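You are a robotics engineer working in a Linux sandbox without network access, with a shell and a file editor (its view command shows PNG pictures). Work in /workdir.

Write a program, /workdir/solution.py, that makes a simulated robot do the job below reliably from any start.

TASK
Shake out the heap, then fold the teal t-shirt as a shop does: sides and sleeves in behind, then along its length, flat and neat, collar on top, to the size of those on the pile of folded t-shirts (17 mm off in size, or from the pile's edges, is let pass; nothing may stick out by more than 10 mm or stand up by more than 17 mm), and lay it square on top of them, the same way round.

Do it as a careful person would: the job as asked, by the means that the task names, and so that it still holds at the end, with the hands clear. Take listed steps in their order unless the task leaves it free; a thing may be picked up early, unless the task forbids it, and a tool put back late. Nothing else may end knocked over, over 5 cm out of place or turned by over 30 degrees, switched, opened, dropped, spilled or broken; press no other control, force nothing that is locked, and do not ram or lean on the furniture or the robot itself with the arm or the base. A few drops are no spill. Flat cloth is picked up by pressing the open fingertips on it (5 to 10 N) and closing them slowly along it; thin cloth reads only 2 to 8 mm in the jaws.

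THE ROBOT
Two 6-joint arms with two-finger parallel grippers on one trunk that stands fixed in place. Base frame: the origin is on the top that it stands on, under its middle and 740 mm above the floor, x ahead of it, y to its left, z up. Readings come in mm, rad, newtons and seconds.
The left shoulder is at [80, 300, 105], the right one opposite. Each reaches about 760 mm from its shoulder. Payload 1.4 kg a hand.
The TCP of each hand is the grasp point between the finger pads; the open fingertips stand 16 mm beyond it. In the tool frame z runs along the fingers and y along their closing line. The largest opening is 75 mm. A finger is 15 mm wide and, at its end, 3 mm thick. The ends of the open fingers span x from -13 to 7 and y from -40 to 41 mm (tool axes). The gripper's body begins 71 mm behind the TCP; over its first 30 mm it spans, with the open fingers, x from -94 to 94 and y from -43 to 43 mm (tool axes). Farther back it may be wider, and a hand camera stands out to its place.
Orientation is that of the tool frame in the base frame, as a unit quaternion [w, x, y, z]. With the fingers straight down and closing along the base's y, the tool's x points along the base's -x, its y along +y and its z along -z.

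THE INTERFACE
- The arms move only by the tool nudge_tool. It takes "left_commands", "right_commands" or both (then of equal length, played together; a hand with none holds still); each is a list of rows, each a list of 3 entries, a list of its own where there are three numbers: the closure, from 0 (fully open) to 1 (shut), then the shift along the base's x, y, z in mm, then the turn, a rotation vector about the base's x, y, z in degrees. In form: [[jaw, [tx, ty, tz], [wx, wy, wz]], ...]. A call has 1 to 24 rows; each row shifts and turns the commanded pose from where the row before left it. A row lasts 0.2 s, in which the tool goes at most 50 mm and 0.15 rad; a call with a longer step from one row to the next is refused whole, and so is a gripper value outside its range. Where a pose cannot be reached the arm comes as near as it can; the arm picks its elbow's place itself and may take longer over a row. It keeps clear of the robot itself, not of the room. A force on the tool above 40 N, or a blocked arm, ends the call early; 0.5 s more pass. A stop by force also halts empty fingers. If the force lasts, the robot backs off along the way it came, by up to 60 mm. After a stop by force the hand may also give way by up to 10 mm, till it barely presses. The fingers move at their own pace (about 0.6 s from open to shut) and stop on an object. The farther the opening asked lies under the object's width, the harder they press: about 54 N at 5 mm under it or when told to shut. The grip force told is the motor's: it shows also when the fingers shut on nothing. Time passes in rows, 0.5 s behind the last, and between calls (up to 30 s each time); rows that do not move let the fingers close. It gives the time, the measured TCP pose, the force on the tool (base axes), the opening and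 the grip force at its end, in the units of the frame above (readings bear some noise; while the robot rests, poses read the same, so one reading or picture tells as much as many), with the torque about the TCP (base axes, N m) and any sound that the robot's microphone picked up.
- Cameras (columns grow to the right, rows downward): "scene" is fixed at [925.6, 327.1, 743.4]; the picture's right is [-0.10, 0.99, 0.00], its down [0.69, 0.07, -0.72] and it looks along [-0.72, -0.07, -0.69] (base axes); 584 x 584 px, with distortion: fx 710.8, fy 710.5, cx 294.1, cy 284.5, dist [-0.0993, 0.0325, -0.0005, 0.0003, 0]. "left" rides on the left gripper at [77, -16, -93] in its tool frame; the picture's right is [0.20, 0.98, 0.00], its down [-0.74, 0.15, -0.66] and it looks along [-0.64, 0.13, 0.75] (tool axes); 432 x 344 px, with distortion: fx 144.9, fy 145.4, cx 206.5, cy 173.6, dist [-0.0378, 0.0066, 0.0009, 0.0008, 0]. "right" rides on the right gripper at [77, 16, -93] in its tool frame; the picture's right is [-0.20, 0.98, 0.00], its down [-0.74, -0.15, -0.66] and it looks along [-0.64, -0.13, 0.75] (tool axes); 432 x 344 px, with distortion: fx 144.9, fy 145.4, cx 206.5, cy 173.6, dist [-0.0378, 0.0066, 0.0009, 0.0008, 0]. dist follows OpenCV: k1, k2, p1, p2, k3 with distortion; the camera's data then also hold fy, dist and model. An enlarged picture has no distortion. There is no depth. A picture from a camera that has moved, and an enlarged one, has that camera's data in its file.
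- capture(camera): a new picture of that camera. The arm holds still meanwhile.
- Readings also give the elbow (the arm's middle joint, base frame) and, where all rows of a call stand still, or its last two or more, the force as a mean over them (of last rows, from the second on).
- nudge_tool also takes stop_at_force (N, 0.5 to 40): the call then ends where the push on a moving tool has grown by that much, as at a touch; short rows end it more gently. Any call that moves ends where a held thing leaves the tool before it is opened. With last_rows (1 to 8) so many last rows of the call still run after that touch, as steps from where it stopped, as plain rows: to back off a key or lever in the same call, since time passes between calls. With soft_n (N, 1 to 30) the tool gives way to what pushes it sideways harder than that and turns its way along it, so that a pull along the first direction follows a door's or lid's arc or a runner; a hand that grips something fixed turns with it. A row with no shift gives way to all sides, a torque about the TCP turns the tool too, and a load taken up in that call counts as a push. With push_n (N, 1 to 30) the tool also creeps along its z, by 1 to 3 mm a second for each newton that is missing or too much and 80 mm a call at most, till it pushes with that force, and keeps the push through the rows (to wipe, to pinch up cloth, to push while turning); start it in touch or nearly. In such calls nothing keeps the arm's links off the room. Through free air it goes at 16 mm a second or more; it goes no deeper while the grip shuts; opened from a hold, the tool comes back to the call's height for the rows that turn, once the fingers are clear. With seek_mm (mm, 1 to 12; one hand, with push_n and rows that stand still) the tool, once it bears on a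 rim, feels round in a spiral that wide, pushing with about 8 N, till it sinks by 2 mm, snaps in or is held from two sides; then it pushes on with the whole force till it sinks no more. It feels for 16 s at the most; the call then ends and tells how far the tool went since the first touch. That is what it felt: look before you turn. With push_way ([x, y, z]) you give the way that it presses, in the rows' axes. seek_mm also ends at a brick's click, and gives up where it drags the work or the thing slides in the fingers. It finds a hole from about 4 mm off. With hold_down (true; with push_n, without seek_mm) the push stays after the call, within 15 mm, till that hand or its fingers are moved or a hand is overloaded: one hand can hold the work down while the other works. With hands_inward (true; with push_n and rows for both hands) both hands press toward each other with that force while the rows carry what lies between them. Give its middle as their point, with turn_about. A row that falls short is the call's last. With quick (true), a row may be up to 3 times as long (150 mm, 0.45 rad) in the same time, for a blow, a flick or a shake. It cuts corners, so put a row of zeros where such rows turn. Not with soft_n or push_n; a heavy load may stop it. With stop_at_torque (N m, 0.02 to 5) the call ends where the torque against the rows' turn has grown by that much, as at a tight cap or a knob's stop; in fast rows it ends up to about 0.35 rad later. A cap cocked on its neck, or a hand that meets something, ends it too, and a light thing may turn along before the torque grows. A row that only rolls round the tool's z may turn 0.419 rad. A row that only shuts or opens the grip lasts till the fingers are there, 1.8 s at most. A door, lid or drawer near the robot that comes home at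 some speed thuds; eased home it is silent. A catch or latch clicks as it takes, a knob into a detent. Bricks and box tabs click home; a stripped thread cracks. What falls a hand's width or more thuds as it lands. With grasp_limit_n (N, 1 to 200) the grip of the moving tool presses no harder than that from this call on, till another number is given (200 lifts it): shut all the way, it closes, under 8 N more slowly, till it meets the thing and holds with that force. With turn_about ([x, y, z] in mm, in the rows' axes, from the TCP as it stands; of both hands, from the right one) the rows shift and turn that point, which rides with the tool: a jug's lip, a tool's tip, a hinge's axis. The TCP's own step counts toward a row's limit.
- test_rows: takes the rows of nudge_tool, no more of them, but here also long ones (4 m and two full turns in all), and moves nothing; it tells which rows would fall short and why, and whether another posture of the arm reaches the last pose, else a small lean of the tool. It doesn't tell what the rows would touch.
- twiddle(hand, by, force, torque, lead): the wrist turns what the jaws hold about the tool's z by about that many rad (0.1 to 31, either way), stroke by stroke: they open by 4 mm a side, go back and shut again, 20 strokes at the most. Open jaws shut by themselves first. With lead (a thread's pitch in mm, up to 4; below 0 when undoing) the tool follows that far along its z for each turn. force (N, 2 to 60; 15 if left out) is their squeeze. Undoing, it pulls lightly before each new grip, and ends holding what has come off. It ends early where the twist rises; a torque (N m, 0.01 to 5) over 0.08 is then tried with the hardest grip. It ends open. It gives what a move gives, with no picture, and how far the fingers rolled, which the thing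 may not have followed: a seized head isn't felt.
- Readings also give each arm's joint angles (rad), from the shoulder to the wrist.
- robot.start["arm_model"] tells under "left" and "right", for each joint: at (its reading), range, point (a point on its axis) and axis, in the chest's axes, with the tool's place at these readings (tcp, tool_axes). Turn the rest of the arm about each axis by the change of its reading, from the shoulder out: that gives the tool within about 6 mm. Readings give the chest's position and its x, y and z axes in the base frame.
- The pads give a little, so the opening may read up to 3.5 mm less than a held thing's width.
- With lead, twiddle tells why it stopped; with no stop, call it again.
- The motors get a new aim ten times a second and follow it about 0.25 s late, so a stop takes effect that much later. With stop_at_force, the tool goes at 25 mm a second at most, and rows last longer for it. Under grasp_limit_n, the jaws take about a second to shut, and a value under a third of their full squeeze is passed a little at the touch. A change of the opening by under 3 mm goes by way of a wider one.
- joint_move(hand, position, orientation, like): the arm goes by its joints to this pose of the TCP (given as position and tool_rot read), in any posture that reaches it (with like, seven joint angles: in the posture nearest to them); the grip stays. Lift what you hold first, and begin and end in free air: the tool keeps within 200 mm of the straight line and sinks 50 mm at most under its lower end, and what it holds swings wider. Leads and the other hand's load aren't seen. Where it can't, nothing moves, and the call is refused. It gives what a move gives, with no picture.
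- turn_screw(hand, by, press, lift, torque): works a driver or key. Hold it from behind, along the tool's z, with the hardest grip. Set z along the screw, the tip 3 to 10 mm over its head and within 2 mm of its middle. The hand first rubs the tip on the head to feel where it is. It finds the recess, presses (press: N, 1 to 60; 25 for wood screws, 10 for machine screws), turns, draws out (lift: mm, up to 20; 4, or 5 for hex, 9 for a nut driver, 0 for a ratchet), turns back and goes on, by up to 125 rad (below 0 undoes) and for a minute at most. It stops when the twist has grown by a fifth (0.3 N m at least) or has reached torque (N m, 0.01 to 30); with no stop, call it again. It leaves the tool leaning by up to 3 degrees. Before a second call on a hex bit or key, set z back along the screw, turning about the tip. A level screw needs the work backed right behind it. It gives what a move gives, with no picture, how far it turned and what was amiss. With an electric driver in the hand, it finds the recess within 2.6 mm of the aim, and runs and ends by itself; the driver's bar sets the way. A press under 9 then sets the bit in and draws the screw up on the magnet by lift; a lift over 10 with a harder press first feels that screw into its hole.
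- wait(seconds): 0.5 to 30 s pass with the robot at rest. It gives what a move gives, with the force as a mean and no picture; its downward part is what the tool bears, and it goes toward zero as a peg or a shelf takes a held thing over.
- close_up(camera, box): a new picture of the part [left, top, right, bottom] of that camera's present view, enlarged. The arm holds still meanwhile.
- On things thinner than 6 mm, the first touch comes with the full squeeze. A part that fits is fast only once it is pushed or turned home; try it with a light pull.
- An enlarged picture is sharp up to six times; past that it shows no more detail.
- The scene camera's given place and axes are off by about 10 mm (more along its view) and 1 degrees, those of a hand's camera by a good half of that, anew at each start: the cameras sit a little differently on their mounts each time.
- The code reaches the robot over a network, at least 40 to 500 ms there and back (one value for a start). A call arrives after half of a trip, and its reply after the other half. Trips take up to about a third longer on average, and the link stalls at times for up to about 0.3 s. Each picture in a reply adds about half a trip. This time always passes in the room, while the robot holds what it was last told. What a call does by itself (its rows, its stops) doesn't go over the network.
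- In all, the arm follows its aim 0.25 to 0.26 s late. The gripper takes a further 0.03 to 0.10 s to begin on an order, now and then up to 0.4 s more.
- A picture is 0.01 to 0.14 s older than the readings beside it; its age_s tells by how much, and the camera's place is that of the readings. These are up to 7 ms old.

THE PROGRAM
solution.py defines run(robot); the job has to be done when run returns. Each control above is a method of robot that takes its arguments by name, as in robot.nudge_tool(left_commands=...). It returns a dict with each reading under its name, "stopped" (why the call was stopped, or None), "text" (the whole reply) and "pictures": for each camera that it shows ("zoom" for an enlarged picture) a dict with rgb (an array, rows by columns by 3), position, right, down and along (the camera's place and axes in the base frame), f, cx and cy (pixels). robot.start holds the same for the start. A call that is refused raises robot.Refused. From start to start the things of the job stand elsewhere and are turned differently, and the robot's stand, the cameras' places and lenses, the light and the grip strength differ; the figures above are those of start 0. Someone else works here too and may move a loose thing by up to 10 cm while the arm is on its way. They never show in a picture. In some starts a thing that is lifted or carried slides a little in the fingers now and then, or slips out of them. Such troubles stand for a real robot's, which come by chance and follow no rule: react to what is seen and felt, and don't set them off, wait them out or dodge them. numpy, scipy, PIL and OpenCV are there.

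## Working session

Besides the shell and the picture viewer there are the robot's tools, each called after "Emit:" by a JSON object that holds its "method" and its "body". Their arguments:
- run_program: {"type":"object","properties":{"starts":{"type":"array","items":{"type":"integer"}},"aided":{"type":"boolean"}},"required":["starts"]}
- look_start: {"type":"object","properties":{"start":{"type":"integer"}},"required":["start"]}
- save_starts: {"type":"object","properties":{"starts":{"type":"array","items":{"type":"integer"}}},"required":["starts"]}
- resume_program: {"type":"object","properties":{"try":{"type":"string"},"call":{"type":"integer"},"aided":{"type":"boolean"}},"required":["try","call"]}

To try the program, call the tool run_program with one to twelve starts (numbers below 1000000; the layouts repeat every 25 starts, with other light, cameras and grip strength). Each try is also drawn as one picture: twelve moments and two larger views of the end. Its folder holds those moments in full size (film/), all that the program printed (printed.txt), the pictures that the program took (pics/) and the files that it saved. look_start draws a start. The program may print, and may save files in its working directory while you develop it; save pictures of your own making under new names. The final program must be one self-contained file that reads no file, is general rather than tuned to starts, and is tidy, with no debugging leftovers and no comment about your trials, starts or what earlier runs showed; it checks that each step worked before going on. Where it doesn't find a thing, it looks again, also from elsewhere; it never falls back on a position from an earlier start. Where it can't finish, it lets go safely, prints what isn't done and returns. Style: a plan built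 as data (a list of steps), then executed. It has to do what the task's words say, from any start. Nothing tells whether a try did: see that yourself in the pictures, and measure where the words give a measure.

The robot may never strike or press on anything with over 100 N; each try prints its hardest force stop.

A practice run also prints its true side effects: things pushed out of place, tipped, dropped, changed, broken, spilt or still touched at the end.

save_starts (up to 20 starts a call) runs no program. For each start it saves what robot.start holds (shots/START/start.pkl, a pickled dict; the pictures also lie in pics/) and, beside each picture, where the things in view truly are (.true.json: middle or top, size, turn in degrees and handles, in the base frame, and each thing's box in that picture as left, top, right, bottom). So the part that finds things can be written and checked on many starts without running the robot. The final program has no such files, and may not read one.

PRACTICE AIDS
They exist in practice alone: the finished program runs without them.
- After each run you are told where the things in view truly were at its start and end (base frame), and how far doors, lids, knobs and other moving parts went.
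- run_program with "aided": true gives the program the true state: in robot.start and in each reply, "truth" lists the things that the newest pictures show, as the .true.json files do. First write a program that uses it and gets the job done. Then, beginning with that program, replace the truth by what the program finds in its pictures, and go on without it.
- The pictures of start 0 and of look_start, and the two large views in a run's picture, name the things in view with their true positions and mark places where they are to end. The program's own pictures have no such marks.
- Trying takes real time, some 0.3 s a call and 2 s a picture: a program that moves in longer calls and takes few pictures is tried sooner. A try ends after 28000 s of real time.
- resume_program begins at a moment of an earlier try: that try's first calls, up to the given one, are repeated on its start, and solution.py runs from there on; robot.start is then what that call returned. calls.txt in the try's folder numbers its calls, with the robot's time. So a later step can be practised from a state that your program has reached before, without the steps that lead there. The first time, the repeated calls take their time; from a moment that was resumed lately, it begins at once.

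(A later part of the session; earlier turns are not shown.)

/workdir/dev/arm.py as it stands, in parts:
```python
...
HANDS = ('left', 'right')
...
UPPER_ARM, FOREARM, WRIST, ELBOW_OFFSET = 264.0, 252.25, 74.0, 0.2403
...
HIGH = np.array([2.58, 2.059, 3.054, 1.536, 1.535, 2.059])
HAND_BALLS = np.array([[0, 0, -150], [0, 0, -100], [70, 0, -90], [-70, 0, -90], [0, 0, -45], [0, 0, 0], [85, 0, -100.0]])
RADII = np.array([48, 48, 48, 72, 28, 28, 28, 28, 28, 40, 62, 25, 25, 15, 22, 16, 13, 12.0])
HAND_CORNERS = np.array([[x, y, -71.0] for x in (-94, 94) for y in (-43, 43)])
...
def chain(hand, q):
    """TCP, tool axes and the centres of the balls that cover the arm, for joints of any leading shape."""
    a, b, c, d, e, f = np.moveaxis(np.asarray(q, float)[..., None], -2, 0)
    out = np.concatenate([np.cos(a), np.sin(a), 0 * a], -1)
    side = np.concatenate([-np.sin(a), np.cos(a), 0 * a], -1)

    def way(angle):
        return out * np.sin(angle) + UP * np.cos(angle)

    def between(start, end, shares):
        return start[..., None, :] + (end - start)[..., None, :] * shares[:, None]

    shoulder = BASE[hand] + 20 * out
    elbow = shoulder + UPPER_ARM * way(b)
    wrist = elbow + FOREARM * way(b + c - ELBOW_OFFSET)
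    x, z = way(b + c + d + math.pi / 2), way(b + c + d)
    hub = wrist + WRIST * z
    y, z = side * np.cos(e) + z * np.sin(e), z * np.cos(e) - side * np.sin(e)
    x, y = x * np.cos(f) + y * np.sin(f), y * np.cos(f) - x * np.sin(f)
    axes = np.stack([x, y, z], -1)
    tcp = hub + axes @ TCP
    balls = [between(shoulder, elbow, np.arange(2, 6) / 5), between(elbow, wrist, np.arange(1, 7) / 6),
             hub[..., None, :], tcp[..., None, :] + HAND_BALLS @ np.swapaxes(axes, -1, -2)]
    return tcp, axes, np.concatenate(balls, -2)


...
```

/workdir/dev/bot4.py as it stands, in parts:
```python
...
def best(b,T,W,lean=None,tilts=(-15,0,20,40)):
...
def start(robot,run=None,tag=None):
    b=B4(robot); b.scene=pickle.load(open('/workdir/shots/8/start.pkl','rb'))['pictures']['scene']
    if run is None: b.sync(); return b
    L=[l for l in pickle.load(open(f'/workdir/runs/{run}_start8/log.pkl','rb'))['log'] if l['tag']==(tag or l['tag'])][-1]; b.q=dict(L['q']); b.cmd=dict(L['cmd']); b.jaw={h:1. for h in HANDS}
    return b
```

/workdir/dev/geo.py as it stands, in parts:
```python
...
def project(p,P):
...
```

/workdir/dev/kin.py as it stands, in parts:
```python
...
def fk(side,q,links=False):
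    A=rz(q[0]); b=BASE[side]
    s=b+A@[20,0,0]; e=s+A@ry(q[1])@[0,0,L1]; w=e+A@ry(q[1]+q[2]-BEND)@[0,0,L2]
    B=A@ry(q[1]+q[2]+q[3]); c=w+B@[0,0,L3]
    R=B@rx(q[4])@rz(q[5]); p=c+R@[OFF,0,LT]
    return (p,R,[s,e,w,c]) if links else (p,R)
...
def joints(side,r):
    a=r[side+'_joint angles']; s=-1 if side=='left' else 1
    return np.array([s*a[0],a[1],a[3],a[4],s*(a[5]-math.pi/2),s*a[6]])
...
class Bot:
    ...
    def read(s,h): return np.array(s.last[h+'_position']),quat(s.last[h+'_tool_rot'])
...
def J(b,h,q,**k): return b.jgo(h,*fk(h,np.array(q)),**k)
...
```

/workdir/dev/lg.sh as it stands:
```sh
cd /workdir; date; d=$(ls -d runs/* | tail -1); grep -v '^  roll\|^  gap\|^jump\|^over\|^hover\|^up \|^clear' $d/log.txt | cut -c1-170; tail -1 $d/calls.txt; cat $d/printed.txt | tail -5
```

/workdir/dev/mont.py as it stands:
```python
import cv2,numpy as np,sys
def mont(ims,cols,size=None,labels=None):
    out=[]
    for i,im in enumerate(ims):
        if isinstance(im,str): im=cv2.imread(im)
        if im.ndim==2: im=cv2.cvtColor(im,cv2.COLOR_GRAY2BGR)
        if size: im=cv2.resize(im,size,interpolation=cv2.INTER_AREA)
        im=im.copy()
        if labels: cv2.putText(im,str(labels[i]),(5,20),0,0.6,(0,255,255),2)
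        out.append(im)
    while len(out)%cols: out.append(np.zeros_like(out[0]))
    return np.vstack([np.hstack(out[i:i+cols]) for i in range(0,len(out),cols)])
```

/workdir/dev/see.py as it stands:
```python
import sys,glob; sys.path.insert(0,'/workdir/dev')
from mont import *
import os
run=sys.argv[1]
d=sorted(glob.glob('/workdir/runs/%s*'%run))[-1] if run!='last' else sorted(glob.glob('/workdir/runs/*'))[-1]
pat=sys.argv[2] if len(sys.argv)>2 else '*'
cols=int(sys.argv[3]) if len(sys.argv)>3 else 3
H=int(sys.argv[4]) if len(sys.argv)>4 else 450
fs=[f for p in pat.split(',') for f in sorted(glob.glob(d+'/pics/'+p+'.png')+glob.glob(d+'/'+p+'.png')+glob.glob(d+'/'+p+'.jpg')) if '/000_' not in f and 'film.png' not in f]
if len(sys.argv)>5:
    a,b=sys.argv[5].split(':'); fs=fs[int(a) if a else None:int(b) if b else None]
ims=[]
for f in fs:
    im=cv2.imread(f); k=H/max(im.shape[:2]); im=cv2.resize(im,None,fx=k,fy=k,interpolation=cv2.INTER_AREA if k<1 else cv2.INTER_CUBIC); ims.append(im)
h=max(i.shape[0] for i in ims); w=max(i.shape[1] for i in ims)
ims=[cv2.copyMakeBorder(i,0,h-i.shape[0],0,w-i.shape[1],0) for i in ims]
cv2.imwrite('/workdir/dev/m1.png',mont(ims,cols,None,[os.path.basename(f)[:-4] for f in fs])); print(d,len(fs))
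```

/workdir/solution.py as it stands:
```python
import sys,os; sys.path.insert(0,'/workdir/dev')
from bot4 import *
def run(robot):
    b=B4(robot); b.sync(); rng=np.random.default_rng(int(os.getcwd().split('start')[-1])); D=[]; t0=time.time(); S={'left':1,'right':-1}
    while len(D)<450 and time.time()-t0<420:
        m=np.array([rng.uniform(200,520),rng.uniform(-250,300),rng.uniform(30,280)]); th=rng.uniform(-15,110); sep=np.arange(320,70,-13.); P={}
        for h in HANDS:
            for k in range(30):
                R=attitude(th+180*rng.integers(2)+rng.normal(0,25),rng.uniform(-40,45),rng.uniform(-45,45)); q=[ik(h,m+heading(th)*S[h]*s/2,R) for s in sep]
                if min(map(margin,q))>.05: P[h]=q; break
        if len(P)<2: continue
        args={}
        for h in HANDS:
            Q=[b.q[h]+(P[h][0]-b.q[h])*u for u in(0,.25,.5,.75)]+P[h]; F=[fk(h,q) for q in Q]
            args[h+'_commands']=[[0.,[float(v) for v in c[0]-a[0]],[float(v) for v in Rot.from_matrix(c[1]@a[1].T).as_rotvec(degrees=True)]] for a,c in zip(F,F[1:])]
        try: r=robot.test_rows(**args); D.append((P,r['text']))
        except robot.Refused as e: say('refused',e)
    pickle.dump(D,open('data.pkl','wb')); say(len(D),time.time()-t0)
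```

```bash
cd /workdir; cat > /tmp/a.py <<'E'
import sys; sys.path.insert(0,'/workdir/dev')
import pickle,re,numpy as np,collections
from arm import *
np.set_printoptions(linewidth=220,suppress=True)
D=sum([pickle.load(open(f'runs/041_start{s}/data.pkl','rb')) for s in(8,1,12)],[])
out=[];okk=[]
for P,t in D:
    A=chain('left',np.array(P['left']))[2];B=chain('right',np.array(P['right']))[2]
    G=np.linalg.norm(A[:,:,None]-B[:,None],axis=-1)-RADII[:,None]-RADII
    g=G.min((1,2))
    if t.startswith('every'):
        okk.append((g[0],g.min(),np.unravel_index(G[g.argmin()].argmin(),G[0].shape)))
    elif 'body' not in t:
        rows=[int(x) for m in re.findall(r'short: row ([\d, ]+)\(',t) for x in re.findall(r'\d+',m)]
        k=min(rows)-4
        if k>0: out.append((g[k],g[k-1],tuple(int(v) for v in np.unravel_index(G[k].argmin(),G[k].shape))))
print(len(out),np.percentile([o[0] for o in out],[0,5,25,50,75,90,95,99,100]))
for o in sorted(out)[-25:]: print(np.round(o[:2]),o[2])
print('ok with neg'); 
x=np.array([o[:2] for o in okk]); print(((x[:,1]<-25)).sum(), ((x[:,1]<-25)&(x[:,0]>20)).sum(),len(x))
c=collections.Counter(tuple(sorted(int(v) for v in o[2])) for o in okk if o[1]<-25); print(c.most_common(20))
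c=collections.defaultdict(list)
for o in out: c[tuple(sorted(o[2]))].append(o[0])
for k,v in sorted(c.items(),key=lambda v:-len(v[1])): print(k,len(v),np.round(np.percentile(v,[0,50,100])))
E
python /tmp/a.py; grep -l "other arm" runs/*/log.txt runs/*/printed.txt 2>/dev/null; grep -h "other arm" runs/0[0-3]*/log.txt | cut -c1-400 | head
```

```text
229 [-47.27459571 -17.68789004  -4.30700208   5.14455435  17.26148172  30.13213241  37.00322816  60.23718884  72.53245059]
[30. 35.] (10, 10)
[30. 41.] (10, 17)
[31. 38.] (14, 10)
[31. 42.] (14, 10)
[31. 40.] (7, 10)
[33. 40.] (10, 14)
[33. 45.] (14, 14)
[34. 44.] (10, 10)
[34. 46.] (17, 10)
[34. 47.] (10, 10)
[35. 40.] (10, 9)
[35. 47.] (17, 10)
[36. 41.] (0, 14)
[38. 50.] (14, 10)
[39. 50.] (17, 10)
[40. 46.] (10, 10)
[41. 53.] (14, 10)
[43. 52.] (10, 14)
[44. 48.] (0, 14)
[45. 56.] (14, 16)
[51. 62.] (10, 14)
[51. 55.] (0, 10)
[64. 72.] (14, 10)
[65. 76.] (10, 14)
[73. 85.] (10, 10)
ok with neg
232 232 993
[((10, 10), 175), ((10, 17), 13), ((10, 14), 7), ((10, 13), 6), ((9, 10), 6), ((10, 11), 4), ((10, 12), 4), ((14, 17), 3), ((13, 14), 2), ((13, 15), 2), ((6, 10), 2), ((1, 10), 1), ((14, 14), 1), ((7, 9), 1), ((5, 9), 1), ((8, 10), 1), ((6, 9), 1), ((7, 10), 1), ((12, 17), 1)]
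(10, 10) 78 [-33.   6.  73.]
(10, 14) 56 [-27.   9.  65.]
(10, 17) 18 [-47.   8.  39.]
(14, 14) 16 [-16.   1.  33.]
(13, 14) 9 [-28.  -8.  13.]
(15, 17) 8 [-13.   0.  13.]
(13, 15) 6 [-18. -13.  -6.]
(16, 17) 4 [-4. -0.  8.]
(11, 14) 4 [-18.  -4.  15.]
(12, 14) 4 [-1.  9. 14.]
(0, 10) 3 [21. 24. 51.]
(12, 17) 3 [-16. -13.   3.]
(7, 9) 2 [2. 3. 5.]
(12, 13) 2 [-18. -17. -17.]
(0, 14) 2 [36. 40. 44.]
(14, 15) 2 [-11.  -1.  10.]
(10, 13) 2 [ 5. 17. 29.]
(9, 17) 1 [-5. -5. -5.]
(9, 10) 1 [35. 35. 35.]
(7, 10) 1 [31. 31. 31.]
(10, 12) 1 [5. 5. 5.]
(13, 13) 1 [-7. -7. -7.]
(13, 16) 1 [14. 14. 14.]
(14, 16) 1 [45. 45. 45.]
(10, 11) 1 [-28. -28. -28.]
(6, 10) 1 [18. 18. 18.]
(10, 15) 1 [19. 19. 19.]
runs/019_start8/log.txt
runs/024_start8/log.txt
runs/006_start12/printed.txt
runs/006_start8/printed.txt
runs/024_start8/printed.txt
over t=181.0 r3 | l 565,85,125 e -7,-3,20 F -2,1,-1 op 37.6 | r 244,62,118 e 12,-8,13 F 0,1,2 op 37.1  ['left hand out of reach, approached as far as the arm can: row 15 (row 15: the arm would meet the other arm; short by 18.0 mm and 0.087 rad)', 'right hand out of reach, approached as far as the arm can: row 15 (row 15: the arm would meet the other arm; short by 23.0 mm and 0.052 rad)']
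over t=258.4 r5 | l 486,302,138 e -6,70,33 F 0,2,-2 op 38.1 | r 384,157,156 e 55,-67,51 F 3,3,1 op 37.3 stopped in row 15 (left hand): the arm was blocked (arm near the other arm); the commanded pose is now the measured one ['left hand out of reach, approached as far as the arm can: row 15 (row 15: the arm would meet the other arm; short by 29.0 mm and 0.105 rad)', 'right hand out of reach, approa
```

```bash
cd /workdir; cat > /tmp/fitb.py <<'E'
import sys; sys.path.insert(0,'/workdir/dev')
import pickle,re,numpy as np,math
from arm import *
from scipy.optimize import least_squares
np.set_printoptions(linewidth=220,suppress=True)
D=sum([pickle.load(open(f'runs/041_start{s}/data.pkl','rb')) for s in(8,1,12)],[])
B=[];F=[]
for P,t in D:
    if t.startswith('every') or 'body' in t: continue
    rows=[int(x) for m in re.findall(r'short: row ([\d, ]+)\(',t) for x in re.findall(r'\d+',m)]
    k=min(rows)-4
    if k>0:
        B.append([(np.array(P[h][k])*.4+.6*np.array(P[h][k-1])) for h in HANDS])
        F+=[[P[h][j] for h in HANDS] for j in range(max(0,k-8),k-1,2)]
B=np.array(B);F=np.array(F);Q=np.concatenate([B,F]);nb=len(B)
def frames(hand,q):
    tcp,axes,balls=chain(hand,q); q0=q.copy(); q0[:,5]=0; _,ax1,_=chain(hand,q0); q0[:,4]=0; _,ax2,_=chain(hand,q0)
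    return balls,balls[:,10],axes,ax1,ax2,tcp
FR=[frames(h,Q[:,i]) for i,h in enumerate(HANDS)]
def model(p):
    # p: n1 balls in yaw frame, n2 in pitch frame, n3 in the hand frame
    out=[]
    a=p[:4*n1].reshape(-1,4); b=p[4*n1:4*(n1+n2)].reshape(-1,4); c=p[4*(n1+n2):-3].reshape(-1,4)
    for (balls,hub,axes,ax1,ax2,tcp),s in zip(FR,(-1,1)):
        out.append(np.concatenate([balls[:,:10],hub[:,None]+np.einsum('nij,kj->nki',ax1,a[:,:3]),hub[:,None]+np.einsum('nij,kj->nki',ax2,b[:,:3]),tcp[:,None]+np.einsum('nij,kj->nki',axes,c[:,:3])],1))
    R=np.r_[[p[-3]]*3,p[-2],[p[-1]]*5,40,a[:,3],b[:,3],c[:,3]]
    G=np.linalg.norm(out[0][:,:,None]-out[1][:,None],axis=-1)-R[:,None]-R
    G=G.reshape(len(G),-1); m=G.min(1); return m-np.log(np.exp(-(G-m[:,None])/1.5).sum(1))*1.5
rng=np.random.default_rng(0); best=None
for tr in range(6):
    n1,n2=2,1
    p0=np.r_[np.array([[44,0,10,35],[-20,0,0,35],[0,0,-20,35],[0,0,-150,30],[0,0,-100,30],[70,0,-90,20],[-70,0,-90,20],[0,0,-45,18],[0,0,0,13],[85,0,-100,15.]]).ravel(),48,60,28]
    def res(p):
        g=model(p); return np.r_[g[:nb],np.minimum(0,g[nb:]),.05*(p-p0)]
    r=least_squares(res,p0+rng.normal(0,8,len(p0)),loss='soft_l1',f_scale=4,max_nfev=40)
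    g=model(r.x)[:nb]; print(round(r.cost),np.percentile(g,[0,5,25,50,75,95,100]).round(1)); 
    if best is None or r.cost<best.cost: best=r
print(best.x[:-3].reshape(-1,4).round(),best.x[-3:].round())
E
time python /tmp/fitb.py
```

```text
3321 [-19.7  -7.7  -3.    0.2   4.1  15.8  38.4]
2718 [-19.4  -9.   -2.6   0.2   3.7  13.1  37.9]
2771 [-14.1  -8.8  -3.    0.3   3.2  14.6  40.1]
3414 [-20.6  -8.5  -3.1   0.1   4.1  18.8  46.6]
3458 [-19.9  -8.1  -3.1   0.3   4.   19.3  40.3]
4332 [-22.6 -10.   -3.5   0.4   5.7  19.5  45.5]
[[   4.  -42.  -22.    6.]
 [ -59.   -0.    4.   39.]
 [   3.    3.  -64.   57.]
 [  23.    3. -132.   -3.]
 [ -24.  -45.  -89.   15.]
 [  60.    0.  -76.    6.]
 [ -91.    5.  -76.   13.]
 [ -54.   66.  -52.    4.]
 [ -26.  -13.    9.   17.]
 [ 100.  -15. -115.    6.]] [59. 60. 26.]
real	2m35.253s
user	2m23.551s
sys	0m30.986s
```

```bash
cd /workdir; python - <<'E'
s=open('/tmp/fitb.py').read()
s=s[:s.index('rng=np.random')]+'''
n1,n2=2,1
def full(v):
    return np.r_[np.array([[v[0],0,v[1],v[2]],[v[3],0,v[4],v[5]],[v[6],0,v[7],v[8]],[v[9],0,-140,v[10]],[v[11],0,-95,v[12]],[v[13],0,-85,v[14]],[-v[15],0,-85,v[16]],[0,0,-45,v[17]],[0,0,0,v[18]],[v[19],0,v[20],v[21]]]).ravel(),v[22],v[23],28]
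v0=np.array([-59,4,39,0,10,35,0,-60,50,-20,30,-20,30,70,20,80,20,18,13,90,-105,15,55,60.])
def res(v):
    g=model(full(v)); return np.r_[g[:nb],np.minimum(0,g[nb:]),.15*(v-v0)]
r=least_squares(res,v0,loss='soft_l1',f_scale=8,max_nfev=40)
p=full(r.x); g=model(p); print(round(r.cost),np.percentile(g[:nb],[0,1,5,25,50,75,95,99,100]).round(1),g[nb:].min()); print(p[:-3].reshape(-1,4).round(),p[-3:].round())
'''
open('/tmp/fitc.py','w').write(s)
E
time python /tmp/fitc.py
```

```text
6394 [-21.1 -16.   -9.3  -3.9  -0.    4.5  22.6  35.   55.5] -13.50777190529909
[[ -58.    0.    3.   39.]
 [   3.    0.   10.   35.]
 [   1.    0.  -58.   55.]
 [ -18.    0. -140.   14.]
 [   7.    0.  -95.   11.]
 [  40.    0.  -85.    5.]
 [ -91.    0.  -85.   15.]
 [   0.    0.  -45.    2.]
 [   0.    0.    0.   33.]
 [  89.    0. -123.    8.]] [61. 60. 28.]
real	0m11.970s
user	0m12.467s
sys	0m2.256s
```

```bash
cd /workdir; python - <<'E'
s=open('/tmp/fitb.py').read()
s=s[:s.index('rng=np.random')]+'''
n1,n2=2,1
for hb in ([25,25,15,22,16,13,12],[25,25,15,18,16,25,12],[20,22,12,18,12,28,12],[25,30,15,22,16,30,15]):
  for wr in (48,54):
    p=np.r_[np.array([[-58,0,3,39],[0,0,0,42],[0,0,-62,wr]]+[[*c,r] for c,r in zip([[-20, 0, -145], [0, 0, -100], [65, 0, -90], [-85, 0, -88], [0, 0, -45], [0, 0, 0], [90, 0, -112.0]],hb)]).ravel(),55,66,28]
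    g=model(p); print(hb,wr,np.percentile(g[:nb],[0,1,5,25,50,75,95,99,100]).round(1))
'''
open('/tmp/fitd.py','w').write(s)
E
time python /tmp/fitd.py
```

```text
[25, 25, 15, 22, 16, 13, 12] 48 [-31.6 -23.9 -16.8  -6.    0.1   7.3  23.3  39.   49.4]
[25, 25, 15, 22, 16, 13, 12] 54 [-31.6 -23.9 -16.8  -6.6  -0.4   4.3  22.7  39.   49.4]
[25, 25, 15, 18, 16, 25, 12] 48 [-27.6 -22.7 -13.3  -5.    1.8   7.7  23.3  39.1  53.4]
[25, 25, 15, 18, 16, 25, 12] 54 [-27.6 -22.7 -14.1  -5.5   0.1   4.7  22.7  39.1  53.4]
[20, 22, 12, 18, 12, 28, 12] 48 [-24.8 -21.2 -12.6  -4.8   2.    7.8  22.9  37.1  53.4]
[20, 22, 12, 18, 12, 28, 12] 54 [-24.8 -21.2 -13.2  -5.    0.2   4.7  22.3  37.1  53.4]
[25, 30, 15, 22, 16, 30, 15] 48 [-31.6 -29.4 -18.6  -7.8  -0.3   6.4  20.4  34.4  49.4]
[25, 30, 15, 22, 16, 30, 15] 54 [-31.6 -29.4 -18.8  -7.9  -1.2   3.9  19.4  34.4  49.4]
real	0m0.533s
user	0m0.673s
sys	0m0.060s
```

```bash
cd /workdir; python - <<'E'
s=open('dev/arm.py').read()
s=s.replace("""HAND_BALLS = np.array([[0, 0, -150], [0, 0, -100], [70, 0, -90], [-70, 0, -90], [0, 0, -45], [0, 0, 0], [85, 0, -100.0]])
RADII = np.array([48, 48, 48, 72, 28, 28, 28, 28, 28, 40, 62, 25, 25, 15, 22, 16, 13, 12.0])""",
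"""HAND_BALLS = np.array([[-20, 0, -145], [0, 0, -100], [65, 0, -90], [-85, 0, -88], [0, 0, -45], [0, 0, 0], [90, 0, -112.0]])
RADII = np.array([55, 55, 55, 66, 28, 28, 28, 28, 28, 40, 52, 42, 39, 25, 30, 15, 22, 16, 28, 15.0])""")
s=s.replace("""    hub = wrist + WRIST * z
""","""    hub = wrist + WRIST * z
    motors = np.stack([wrist + 12 * z, hub, hub - 58 * x], -2)
""")
s=s.replace("""             hub[..., None, :], tcp""","""             motors, tcp""")
open('dev/arm.py','w').write(s)
s=open('dev/bot4.py').read().replace('ROOM=66','ROOM=36'); open('dev/bot4.py','w').write(s)
E
cp dev/exp_final1.py solution.py; time python dev/mock.py 023 1; cat /tmp/mock_start8/log.txt | cut -c1-250; tail -3 runs/023_start8/calls.txt
```

```text
Tue Dec 22 12:48:22 2026
mock ok
jump t=252.4 r0 | l 227,512,392 e 0,0,0 F 1,-1,0 op 3.0  ['']
jump t=252.4 r0 | r 340,-268,361 e 0,0,0 F -1,0,3 op 3.0  ['']
    [[[376,5,2],[494,36,2],[379,352,1],[407,333,5]],[399,425,2],[[515,37,8],[502,418,13],[317,415,17],[341,-3,13]]] 0.52 29.0
  best [(((0, 20), (0, 20)), 232, 83, 2), (((0, 40), (1, -15)), 153, 181, 2), (((0, -15), (0, 20)), 274, 74, 1)]
1.1494925022125244
  stance ['l lean 0 tilt 26 twist 0 yaw -10', 'r lean -1 tilt 37 twist -0 yaw 9']
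  gap 32
over t=256.9 r0 | l 479,198,78 e 0,-2,-8 F 1,-1,0 op 3.0 | r 320,202,84 e 0,9,2 F -1,0,3 op 3.0  ['']
hover t=258.0 r0 | l 483,202,65 e 4,1,0 F 1,-1,0 op 3.0 | r 323,190,60 e 2,-3,-2 F -1,0,3 op 3.0  ['']
down t=260.1 r0 | l 477,199,18 e -2,-1,10 F 1,-1,0 op 3.0 | r 324,193,18 e 2,0,10 F -1,0,3 op 3.0  ['']
close t=262.8 r0 | l 477,199,18 e -2,-1,10 F 1,-1,0 op 3.0 | r 324,193,18 e 2,0,10 F -1,0,3 op 3.0  ['']
  route 17 miss 0.2 gap 33 ['l lean -14 tilt 26 twist -14', 'r lean 28 tilt 32 twist 13']
lift t=266.1 r0 | l 480,200,167 e 0,-2,5 F 1,-1,0 op 3.0 | r 323,188,169 e 2,-2,9 F -1,0,3 op 3.0  ['']
    [[[376,5,2],[494,36,2],[379,352,1],[407,333,5]],[399,425,2],[[515,37,8],[502,418,13],[317,415,17],[341,-3,13]]] 0.52 29.0
  route 11 miss 0.1 gap 35 ['l lean -16 tilt 29 twist -18', 'r lean 38 tilt 35 twist 16']
lift t=268.6 r0 | l 476,205,283 e -4,3,9 F 1,-1,0 op 3.0 | r 322,190,287 e 1,1,16 F -1,0,3 op 3.0  ['']
    [[[376,5,2],[494,36,2],[379,352,1],[407,333,5]],[399,425,2],[[515,37,8],[502,418,13],[317,415,17],[341,-3,13]]] 0.52 29.0
  route 7 miss 0.0 gap 36 ['l lean -35 tilt 25 twist -21', 'r lean 5 tilt 35 twist 17']
move t=272.7 r0 | l 226,-4,271 e -2,5,-1 F 1,-1,0 op 3.0 | r 118,-134,270 e -2,-6,-3 F -1,0,3 op 3.0  ['']
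    [[[376,5,2],[494,36,2],[379,352,1],[407,333,5]],[399,425,2],[[515,37,8],[502,418,13],[317,415,17],[341,-3,13]]] 0.52 29.0
  route 31 miss 0.1 gap 35 ['l lean -26 tilt 23 twist -23', 'r lean 22 tilt 29 twist 13']
lay t=278.2 r0 | l 377,-156,87 e -5,12,16 F 1,-1,0 op 3.0 | r 270,-276,85 e -6,11,14 F -1,0,3 op 3.0  ['']
lay t=279.3 r0 | l 391,-169,73 e 9,-2,1 F 1,-1,0 op 3.0 | r 275,-287,65 e -1,0,-6 F -1,0,3 op 3.0  ['']
    [[[376,5,2],[494,36,2],[379,352,1],[407,333,5]],[399,425,2],[[515,37,8],[502,418,13],[317,415,17],[341,-3,13]]] 0.52 29.0
open t=280.2 r0 | l 391,-169,73 e 9,-2,1 F 1,-1,0 op 3.0 | r 275,-287,65 e -1,0,-6 F -1,0,3 op 3.0  ['']
up t=282.3 r0 | l 413,-197,151 e 2,0,4 F 1,-1,0 op 3.0 | r 307,-322,157 e 1,-2,8 F -1,0,3 op 3.0  ['']
  gap 72
travel t=287.8 r0 | l 253,510,374 e 22,-6,-7 F 1,-1,0 op 3.0 | r 303,-182,451 e 2,-1,-3 F -1,0,3 op 3.0  ['']
travel t=288.7 r0 | l 227,512,378 e -5,-4,-4 F 1,-1,0 op 3.0 | r 299,-182,467 e -3,-1,13 F -1,0,3 op 3.0  ['']
    [[[376,5,2],[494,36,2],[379,352,1],[407,333,5]],[399,425,2],[[515,37,8],[502,418,13],[317,415,17],[341,-3,13]]] 0.52 29.0
{'name': 'teal t-shirt', 'centre': [411.0, 232.0, 8.0], 'corners': [[515.0, 37.0, 8.0], [502.0, 418.0, 13.0], [317.0, 415.0, 17.0], [341.0, -3.0, 13.0]], 'top_z': 29.0, 'own_corners': [[376.0, 5.0, 2.0], [494.0, 36.0, 2.0], [379.0, 352.0, 1.0], [407.
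Tue Dec 22 12:48:22 2026
124 249.3 s nudge_tool
125 252.4 s nudge_tool
126 252.6 s close_up
real	0m1.994s
user	0m2.120s
sys	0m0.052s
```

Emit:
{"method": "resume_program", "body": {"try": "023_start8", "call": 126, "aided": true}}

```text
start 8: the program ran to its end; ended at 306 s after 25 calls; force stops 0; side effects: none; picture: runs/042_start8/film.png
truly, at the start (base frame, mm): teal t-shirt middle [490.0, 146.0, 32.0], its own corners (two of the hem, then the upper outer ends) [[430.0, 198.0, 1.0], [488.0, 154.0, 1.0], [455.0, 42.0, 1.0], [505.0, 239.0, 1.0]], the middle of its top edge [533.0, 71.0, 5.0], 20% lying open; folded orange t-shirt middle [278.0, -161.0, 31.0], turned 44.0 degrees; folded blue t-shirt middle [270.0, -155.0, 10.0], turned 42.0 degrees; lid middle [212.0, 622.0, 126.0], turned 45.0 degrees; pickle crock middle [212.0, 622.0, 61.0], turned 45.0 degrees; stone mortar middle [99.0, 523.0, 45.0], turned 45.0 degrees
truly, at the end (base frame, mm): teal t-shirt middle [270.0, -151.0, 47.0], its own corners (two of the hem, then the upper outer ends) [[210.0, -163.0, 43.0], [287.0, -50.0, 45.0], [237.0, -103.0, 48.0], [123.0, -198.0, 1.0]], the middle of its top edge [258.0, -18.0, 21.0], 39% lying open; lid middle [212.0, 622.0, 126.0], turned 45.0 degrees; pickle crock middle [212.0, 622.0, 61.0], turned 45.0 degrees; stone mortar middle [99.0, 523.0, 45.0], turned 45.0 degrees; folded orange t-shirt middle [279.0, -161.0, 31.0], turned 44.0 degrees; folded blue t-shirt middle [270.0, -155.0, 10.0], turned 42.0 degrees
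```

```bash
cd /workdir; sh dev/lg.sh; python dev/see.py last '*zoom,*left,*right' 4 420; mkdir -p data; cp -r runs/042_start8/pics data/042
```

```text
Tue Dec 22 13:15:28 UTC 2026
    [[[376,5,2],[494,36,2],[379,352,1],[407,333,5]],[399,425,2],[[515,37,8],[502,418,13],[317,415,17],[341,-3,13]]] 0.52 29.0
  best [(((0, 20), (0, 20)), 232, 83, 2), (((0, 40), (1, -15)), 153, 181, 2), (((0, -15), (0, 20)), 274, 74, 1)]
2.5077128410339355
  stance ['l lean 0 tilt 26 twist 0 yaw -10', 'r lean -1 tilt 37 twist -0 yaw 9']
down t=264.4 r11 | l 491,221,21 e 12,21,14 F 0,10,10 op 74.7 | r 334,163,31 e 12,-30,23 F -2,-5,12 op 73.7  
close t=274.7 r93 | l 492,207,18 e 13,7,11 F 0,4,6 op 6.5 | r 336,188,26 e 13,-6,18 F -1,-6,5 op 2.0  
  route 17 miss 0.2 gap 33 ['l lean -14 tilt 26 twist -14', 'r lean 28 tilt 32 twist 13']
lift t=278.1 r34 | l 481,200,158 e 1,-2,-5 F -1,1,-2 op 6.2 | r 324,191,154 e 3,1,-6 F 0,0,-2 op 2.0  
    [[[341,88,2],[515,105,1],[415,248,1],[436,240,15]],[478,335,2],[[526,109,2],[532,326,3],[395,364,14],[318,83,12]]] 0.35 160.0
  route 11 miss 0.1 gap 35 ['l lean -16 tilt 29 twist -18', 'r lean 38 tilt 35 twist 16']
lift t=281.1 r20 | l 478,208,274 e -2,6,0 F -2,0,-1 op 6.2 | r 324,187,274 e 4,-1,4 F 2,3,3 op 2.0  
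    [[[325,142,77],[502,186,69],[417,200,104],[287,179,33]],[502,261,55],[[553,198,94],[509,255,57],[294,213,50],[288,146,133]]] 0.16 276.0
  route 7 miss 0.0 gap 36 ['l lean -35 tilt 25 twist -21', 'r lean 5 tilt 35 twist 17']
move t=285.8 r33 | l 225,-11,266 e -4,-2,-6 F 1,-2,1 op 6.0 | r 120,-130,276 e 0,-1,3 F 0,0,2 op 2.0  
    [[[172,-148,87],[251,-32,58],[182,-72,90],[99,-195,46]],[207,2,30],[[102,-205,64],[287,22,79],[282,31,78],[76,-171,54]]] 0.15 263.0
  route 31 miss 0.1 gap 35 ['l lean -26 tilt 23 twist -23', 'r lean 22 tilt 29 twist 13']
lay t=292.1 r46 | l 370,-156,95 e -12,11,23 F 0,-1,0 op 6.0 | r 266,-273,84 e -10,15,13 F -1,0,0 op 2.0  
lay t=293.3 r11 | l 381,-169,81 e -1,-1,9 F 0,-1,1 op 6.0 | r 276,-284,73 e 0,3,1 F -1,1,1 op 2.0  
    [[[210,-163,44],[286,-50,45],[236,-103,47],[123,-198,1]],[258,-19,20],[[411,-169,48],[340,-10,19],[104,-174,15],[252,-294,47]]] 0.38 78.0
open t=295.7 r15 | l 386,-174,80 e 5,-6,9 F -2,4,-1 op 37.1 | r 276,-287,70 e 0,0,-2 F 0,0,1 op 38.0  
travel t=303.5 r4 | l 258,514,378 e 26,-2,-4 F 0,1,3 op 37.1 | r 302,-181,443 e 0,0,-11 F 0,0,-2 op 38.0  
travel t=304.4 r1 | l 231,517,380 e 0,1,-2 F 1,0,3 op 37.1 | r 300,-180,456 e -2,2,2 F 1,-1,-1 op 38.0  
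    [[[210,-163,43],[287,-50,45],[237,-103,48],[123,-198,1]],[258,-18,21],[[415,-183,55],[336,-12,11],[104,-172,13],[218,-289,24]]] 0.39 72.0
{'name': 'teal t-shirt', 'centre': [270.0, -151.0, 47.0], 'corners': [[415.0, -183.0, 55.0], [336.0, -12.0, 11.0], [104.0, -172.0, 13.0], [218.0, -289.0, 24.0]], 'top_z':
Tue Dec 22 13:14:13 2026
151 305.3 s close_up
/workdir/runs/042_start8 11
```

View /workdir/dev/m1.png

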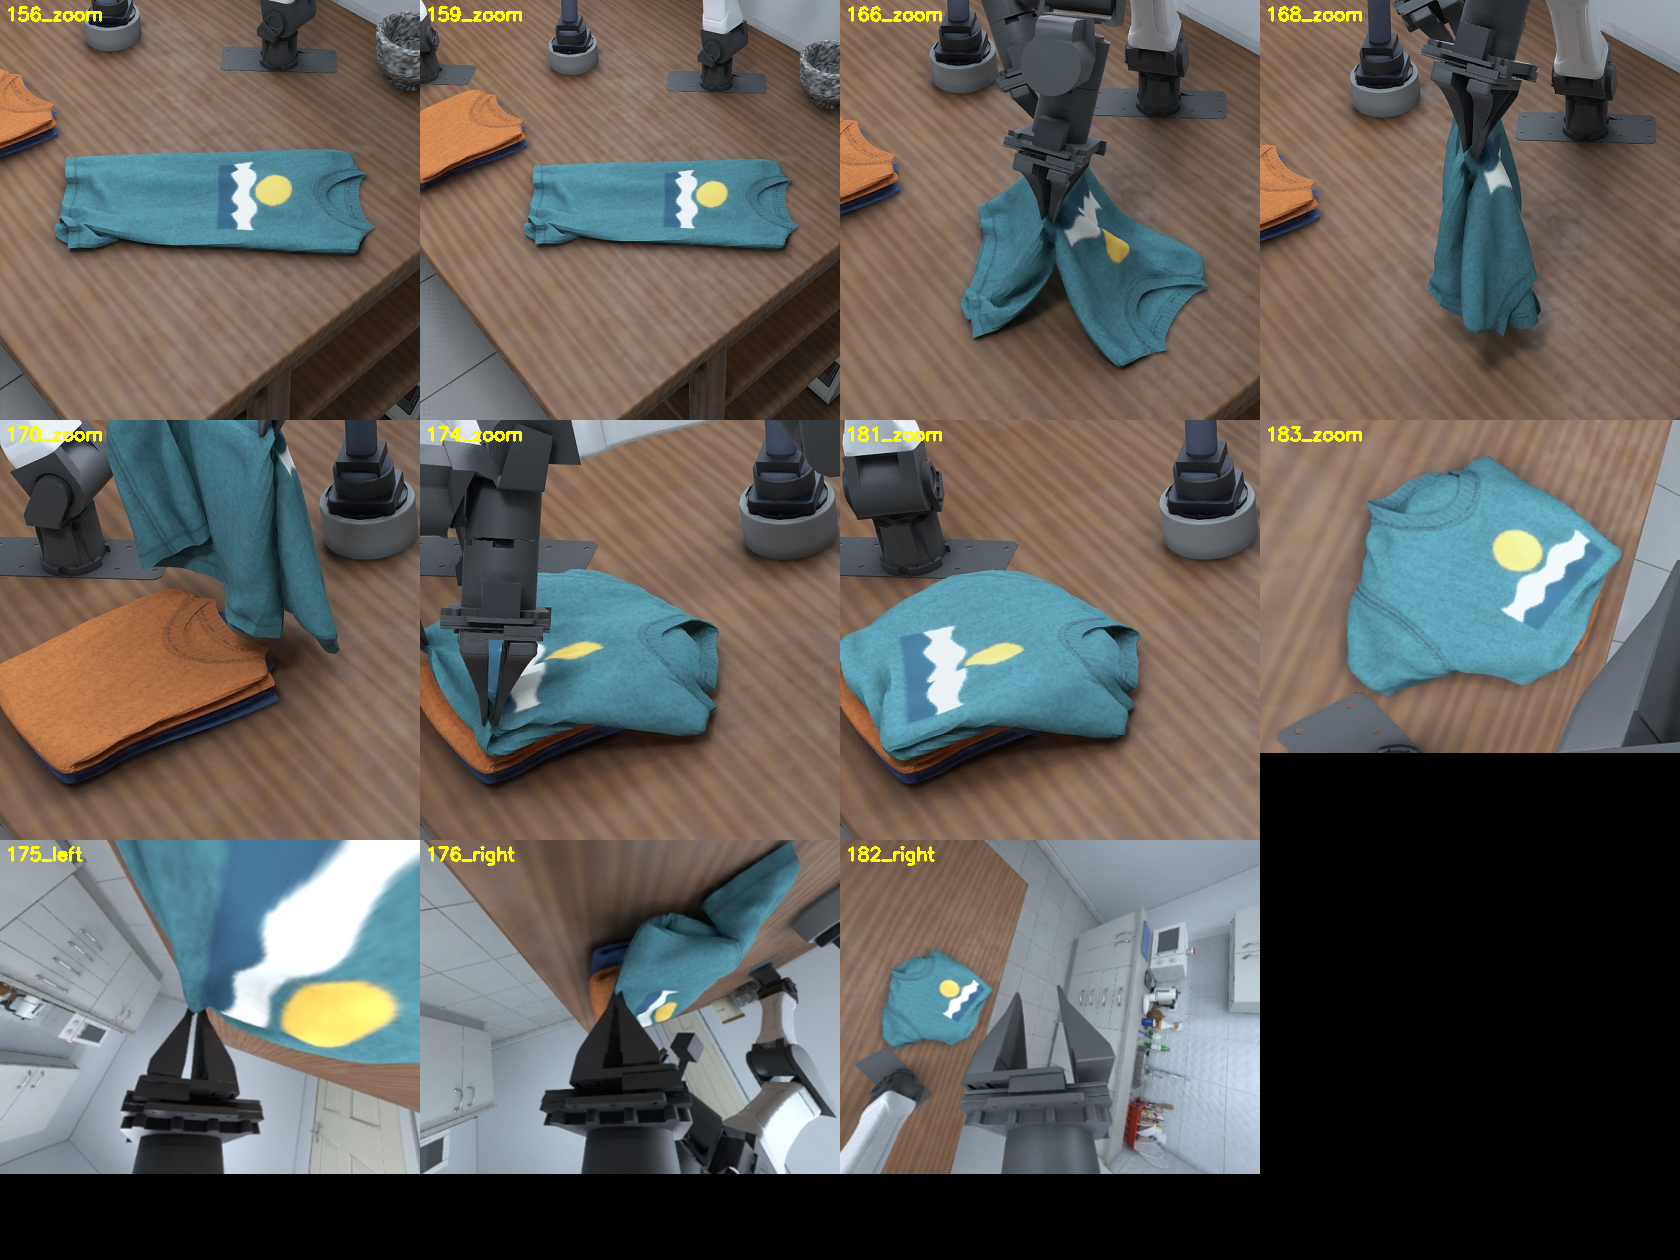

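```bash
cd /workdir; cat > /tmp/k.py <<'E'
import sys,glob; sys.path.insert(0,'/workdir/dev')
from bot3 import *
import arm as A
X=[];Y=[];TAG=[];DIR=[]
for f in sorted(glob.glob('runs/0[1-4]*/log.pkl')):
    try: L=pickle.load(open(f,'rb'))['log']
    except Exception: continue
    for l in L:
        if 'q' not in l or 'cmd' not in l or l['stopped']: continue
        for h in HANDS:
            q=joints(h,l); c=np.array(l['cmd'][h])
            if c.shape!=(6,): continue
            p,R=fk(h,q); J=np.zeros((6,6))
            for i in range(6):
                p2,R2=fk(h,q+1e-6*np.eye(6)[i]); J[:3,i]=(p2-p)/1e-3; J[3:,i]=Rot.from_matrix(R2@R.T).as_rotvec()/1e-6
            tau=-J.T@np.r_[l[h+'_force'],l[h+'_moment']]
            X.append(c-q); Y.append(tau); TAG.append((l['tag'],h,f))
X=np.array(X);Y=np.array(Y); print(len(X))
for i in range(6):
    m=np.abs(X[:,i])<.4; k=np.polyfit(X[m,i],Y[m,i],1); print(i,k.round(2),np.std(Y[m,i]-np.polyval(k,X[m,i])).round(3),np.std(Y[m,i]).round(3),np.percentile(X[m,i],[1,25,50,75,99]).round(3))
for x,y,t in list(zip(X,Y,TAG))[-26:]: print(t[:2],(x*1000).round(),y.round(2))
E
python /tmp/k.py
```

```text
552
0 [24.22 -0.01] 0.35 0.395 [-0.023 -0.003  0.     0.004  0.018]
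1 [24.92  0.36] 1.133 1.256 [-0.038 -0.01   0.002  0.02   0.055]
2 [22.81  0.29] 0.818 0.998 [-0.059 -0.01   0.002  0.02   0.059]
3 [2.35 0.05] 0.54 0.544 [-0.092 -0.022 -0.002  0.006  0.046]
4 [ 5.26 -0.  ] 0.127 0.144 [-0.044 -0.007  0.001  0.005  0.029]
5 [ 3.11 -0.01] 0.09 0.106 [-0.05  -0.008  0.     0.008  0.05 ]
('over', 'left') [-34.  13.   5. -38.  18. -72.] [-2.2   0.42  0.03 -0.1   0.37 -0.86]
('over', 'right') [ 34.  25. -11. -73. -29.  -1.] [ 2.8  -0.08 -1.51 -1.71 -0.6   0.05]
('hover', 'left') [-31.   7. -24.   1.  55. -93.] [-2.48 -1.53 -2.04 -0.68  0.37 -1.08]
('hover', 'right') [ 17.  28.   9. -84. -86. -35.] [ 2.75  2.41  0.3  -1.17 -0.84 -0.08]
('down', 'left') [ -37.   32.   32.  -23.   21. -133.] [-2.99  4.12  2.58  0.33  0.23 -1.24]
('down', 'right') [  19.   54.   26. -138.  -75.    3.] [ 0.56  6.77  3.31  0.12 -0.41 -0.24]
('close', 'left') [-16.  34.  12.  17.  26. -36.] [-1.35  2.49  1.54  0.25  0.41 -0.42]
('close', 'right') [ 12.  51.   4. -23. -40.  -3.] [ 1.13  2.26  0.5  -0.76 -0.52  0.07]
('lift', 'left') [  5.  -4. -30.  26.  18.  -5.] [-0.23 -0.69 -0.7  -0.25  0.17 -0.07]
('lift', 'right') [ -6. -20. -20.  25. -16.   9.] [ 0.08 -0.8  -0.68 -0.33 -0.1   0.06]
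('lift', 'left') [  1.   7. -43.  18.  27.   8.] [-0.12 -0.2  -0.43 -0.47  0.07  0.08]
('lift', 'right') [ -6. -12. -10. -16. -24.  -2.] [ 0.07  0.77  0.97  0.89 -0.07 -0.12]
('move', 'left') [ -3. -23.  13.   9. -30. -33.] [ 0.23  0.07  0.66  0.62 -0.02  0.09]
('move', 'right') [ 11.  -8.  26.   7.   1. -13.] [ 0.17  0.4   0.53  0.11 -0.17 -0.03]
('lay', 'left') [  7.  -3.  39. -45. -19.  10.] [ 0.56  0.15  0.15  0.1  -0.23  0.01]
('lay', 'right') [  7.  11. -22.  -3.  21.   9.] [-0.03 -0.08 -0.31 -0.14 -0.02 -0.03]
('lay', 'left') [  9.  20.   1. -30. -21.   8.] [ 0.31  0.35  0.24  0.1  -0.13  0.05]
('lay', 'right') [  8.  10.  14. -27.  31.  16.] [-0.14  0.15 -0.01 -0.16  0.1  -0.03]
('open', 'left') [  7.  18.  -6.   7. -14.   4.] [-0.16 -0.79 -1.14 -1.15 -0.01 -0.18]
('open', 'right') [ 8. 10.  7. -9. 10. 13.] [ 0.08  0.15  0.29  0.04 -0.01  0.02]
('up', 'left') [ -4. -51.  31. -19. -13.  18.] [ 0.02 -1.1  -0.63 -0.17 -0.09  0.  ]
('up', 'right') [ -7. -18.   2.  30.   1.  -9.] [ 0.11  0.09  0.3   0.21 -0.    0.03]
('travel', 'left') [11. -4.  2. 22. 23. 27.] [-0.15  0.59  0.88  0.63  0.06  0.04]
('travel', 'right') [  6. -12.  -0. -24.  16.  50.] [ 0.05 -0.31 -0.54 -0.39 -0.11  0.07]
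('travel', 'left') [11. -3. -4. 25. 21. 20.] [ 0.03  0.55  0.84  0.59 -0.03  0.05]
('travel', 'right') [ -2. -13.  -8. -23.   9.  34.] [ 0.19 -0.55 -0.51 -0.23 -0.18  0.04]
```

```bash
cd /workdir; grep -v '^   ' runs/042_start8/log.txt | cut -c1-200 | head -12; ls runs/042_start8/film; python - <<'E'
import cv2,glob,numpy as np
fs=sorted(glob.glob('/workdir/runs/042_start8/film/*'))
print([cv2.imread(f).shape for f in fs][:3])
E
```

```text
jump t=253.7 r1 | l 228,514,388 e 2,3,-3 F 2,0,1 op 38.1  
jump t=254.7 r1 | r 342,-267,359 e 3,1,-2 F 1,1,1 op 37.3  
  best [(((0, 20), (0, 20)), 232, 83, 2), (((0, 40), (1, -15)), 153, 181, 2), (((0, -15), (0, 20)), 274, 74, 1)]
2.5077128410339355
  stance ['l lean 0 tilt 26 twist 0 yaw -10', 'r lean -1 tilt 37 twist -0 yaw 9']
  gap 32
over t=260.8 r7 | l 476,219,82 e -2,19,-4 F 0,7,1 op 38.1 | r 335,175,91 e 15,-18,9 F 0,-11,-1 op 36.7  
hover t=262.0 r2 | l 482,225,61 e 3,24,-3 F -2,9,-5 op 74.9 | r 337,165,78 e 16,-28,16 F 0,-10,4 op 73.6  
down t=264.4 r11 | l 491,221,21 e 12,21,14 F 0,10,10 op 74.7 | r 334,163,31 e 12,-30,23 F -2,-5,12 op 73.7  
close t=274.7 r93 | l 492,207,18 e 13,7,11 F 0,4,6 op 6.5 | r 336,188,26 e 13,-6,18 F -1,-6,5 op 2.0  
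  route 17 miss 0.2 gap 33 ['l lean -14 tilt 26 twist -14', 'r lean 28 tilt 32 twist 13']
lift t=278.1 r34 | l 481,200,158 e 1,-2,-5 F -1,1,-2 op 6.2 | r 324,191,154 e 3,1,-6 F 0,0,-2 op 2.0  
00_0s.png
01_22s.png
02_42s.png
03_63s.png
04_84s.png
05_106s.png
06_120s.png
07_150s.png
08_181s.png
09_214s.png
10_252s.png
11_306s.png
[(400, 640, 3), (400, 640, 3), (400, 640, 3)]
```

View /workdir/runs/042_start8/film.png

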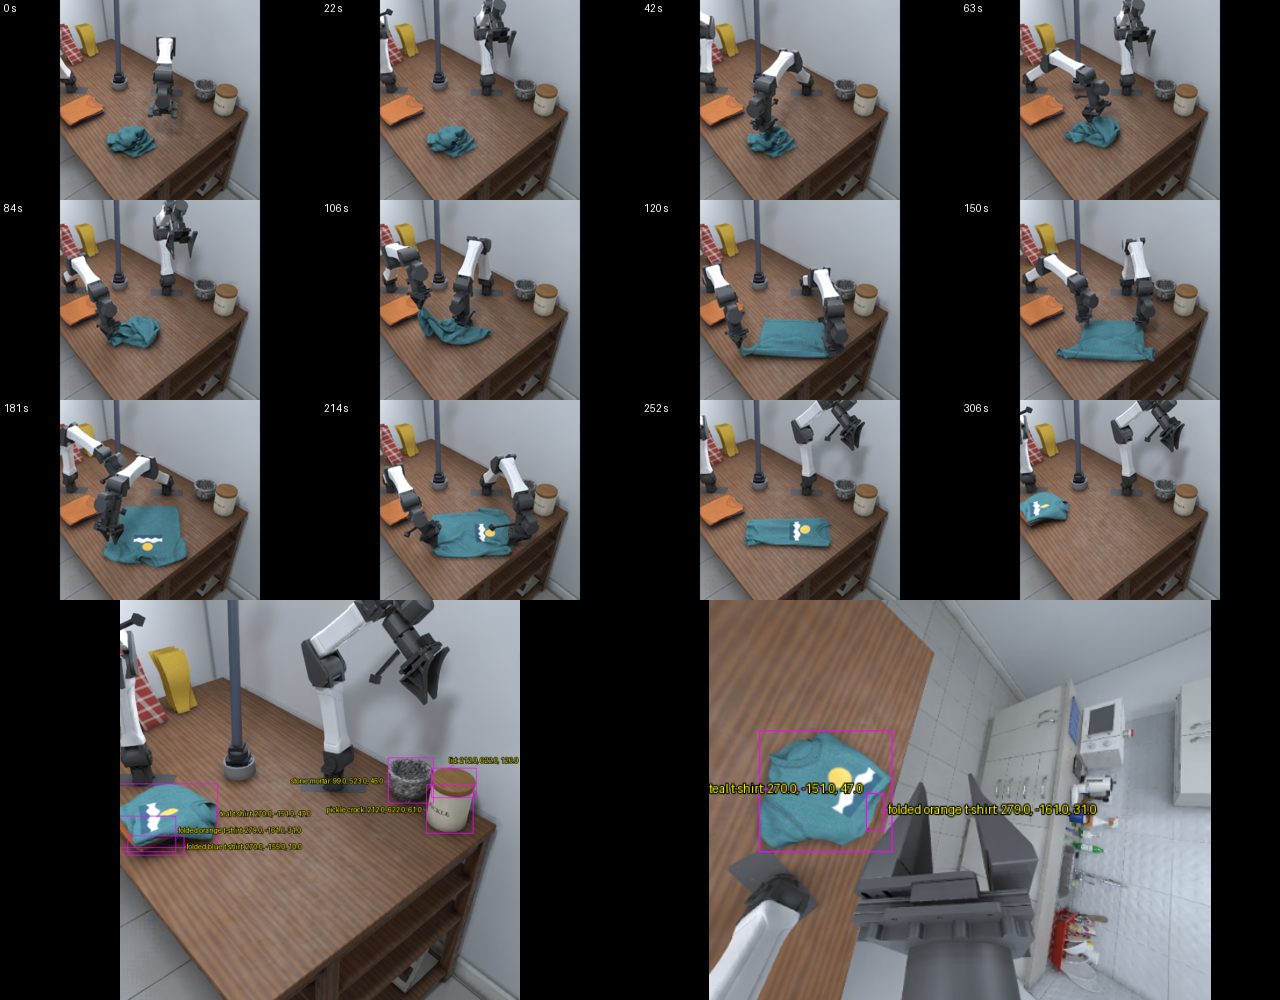

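```bash
cd /workdir; cat dev/mont.py; cat dev/jerr.py | head -40; python - <<'E'
import sys; sys.path.insert(0,'dev')
from geo import *; from mont import mont
ims=[];lab=[]
for s in list(range(25))+[25,26,50]:
    p=pickle.load(open(f'shots/{s}/start.pkl','rb'))['pictures']['scene']; im=p['rgb'][...,::-1].copy()
    uv=project(p,np.array([[150,-50,0],[680,-50,0],[680,500,0],[150,500,0.]])); cv2.polylines(im,[uv.astype(np.int32)],True,(0,0,255),2)
    k=240/max(im.shape[:2]); im=cv2.resize(im,None,fx=k,fy=k,interpolation=cv2.INTER_AREA); im=cv2.copyMakeBorder(im,0,240-im.shape[0],0,240-im.shape[1],0); ims.append(im); lab.append(str(s))
cv2.imwrite('dev/m1.png',mont(ims,7,None,lab))
E
```

```text
import cv2,numpy as np,sys
def mont(ims,cols,size=None,labels=None):
    out=[]
    for i,im in enumerate(ims):
        if isinstance(im,str): im=cv2.imread(im)
        if im.ndim==2: im=cv2.cvtColor(im,cv2.COLOR_GRAY2BGR)
        if size: im=cv2.resize(im,size,interpolation=cv2.INTER_AREA)
        im=im.copy()
        if labels: cv2.putText(im,str(labels[i]),(5,20),0,0.6,(0,255,255),2)
        out.append(im)
    while len(out)%cols: out.append(np.zeros_like(out[0]))
    return np.vstack([np.hstack(out[i:i+cols]) for i in range(0,len(out),cols)])
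import sys,glob; sys.path.insert(0,'/workdir/dev')
from kin import *
np.set_printoptions(linewidth=200,suppress=True)
for d in sys.argv[1:]:
    L=pickle.load(open(glob.glob(f'runs/{d}*')[0]+'/log.pkl','rb'))['log']
    for h in BASE:
        prev=None
        for r in L:
            qc=ik(h,*r['cmd'][h]); q=joints(h,r)
            if qc is None: continue
            if prev is not None and (np.abs(qc-prev).max()>1e-6 or r['tag'] in('open','pinch')):
                print(h[0],r['tag'][:5].ljust(5),'move',(qc-prev).round(2),'err mrad',((q-qc)*1000).round(0),np.round(r[h+'_position']))
            prev=qc
```

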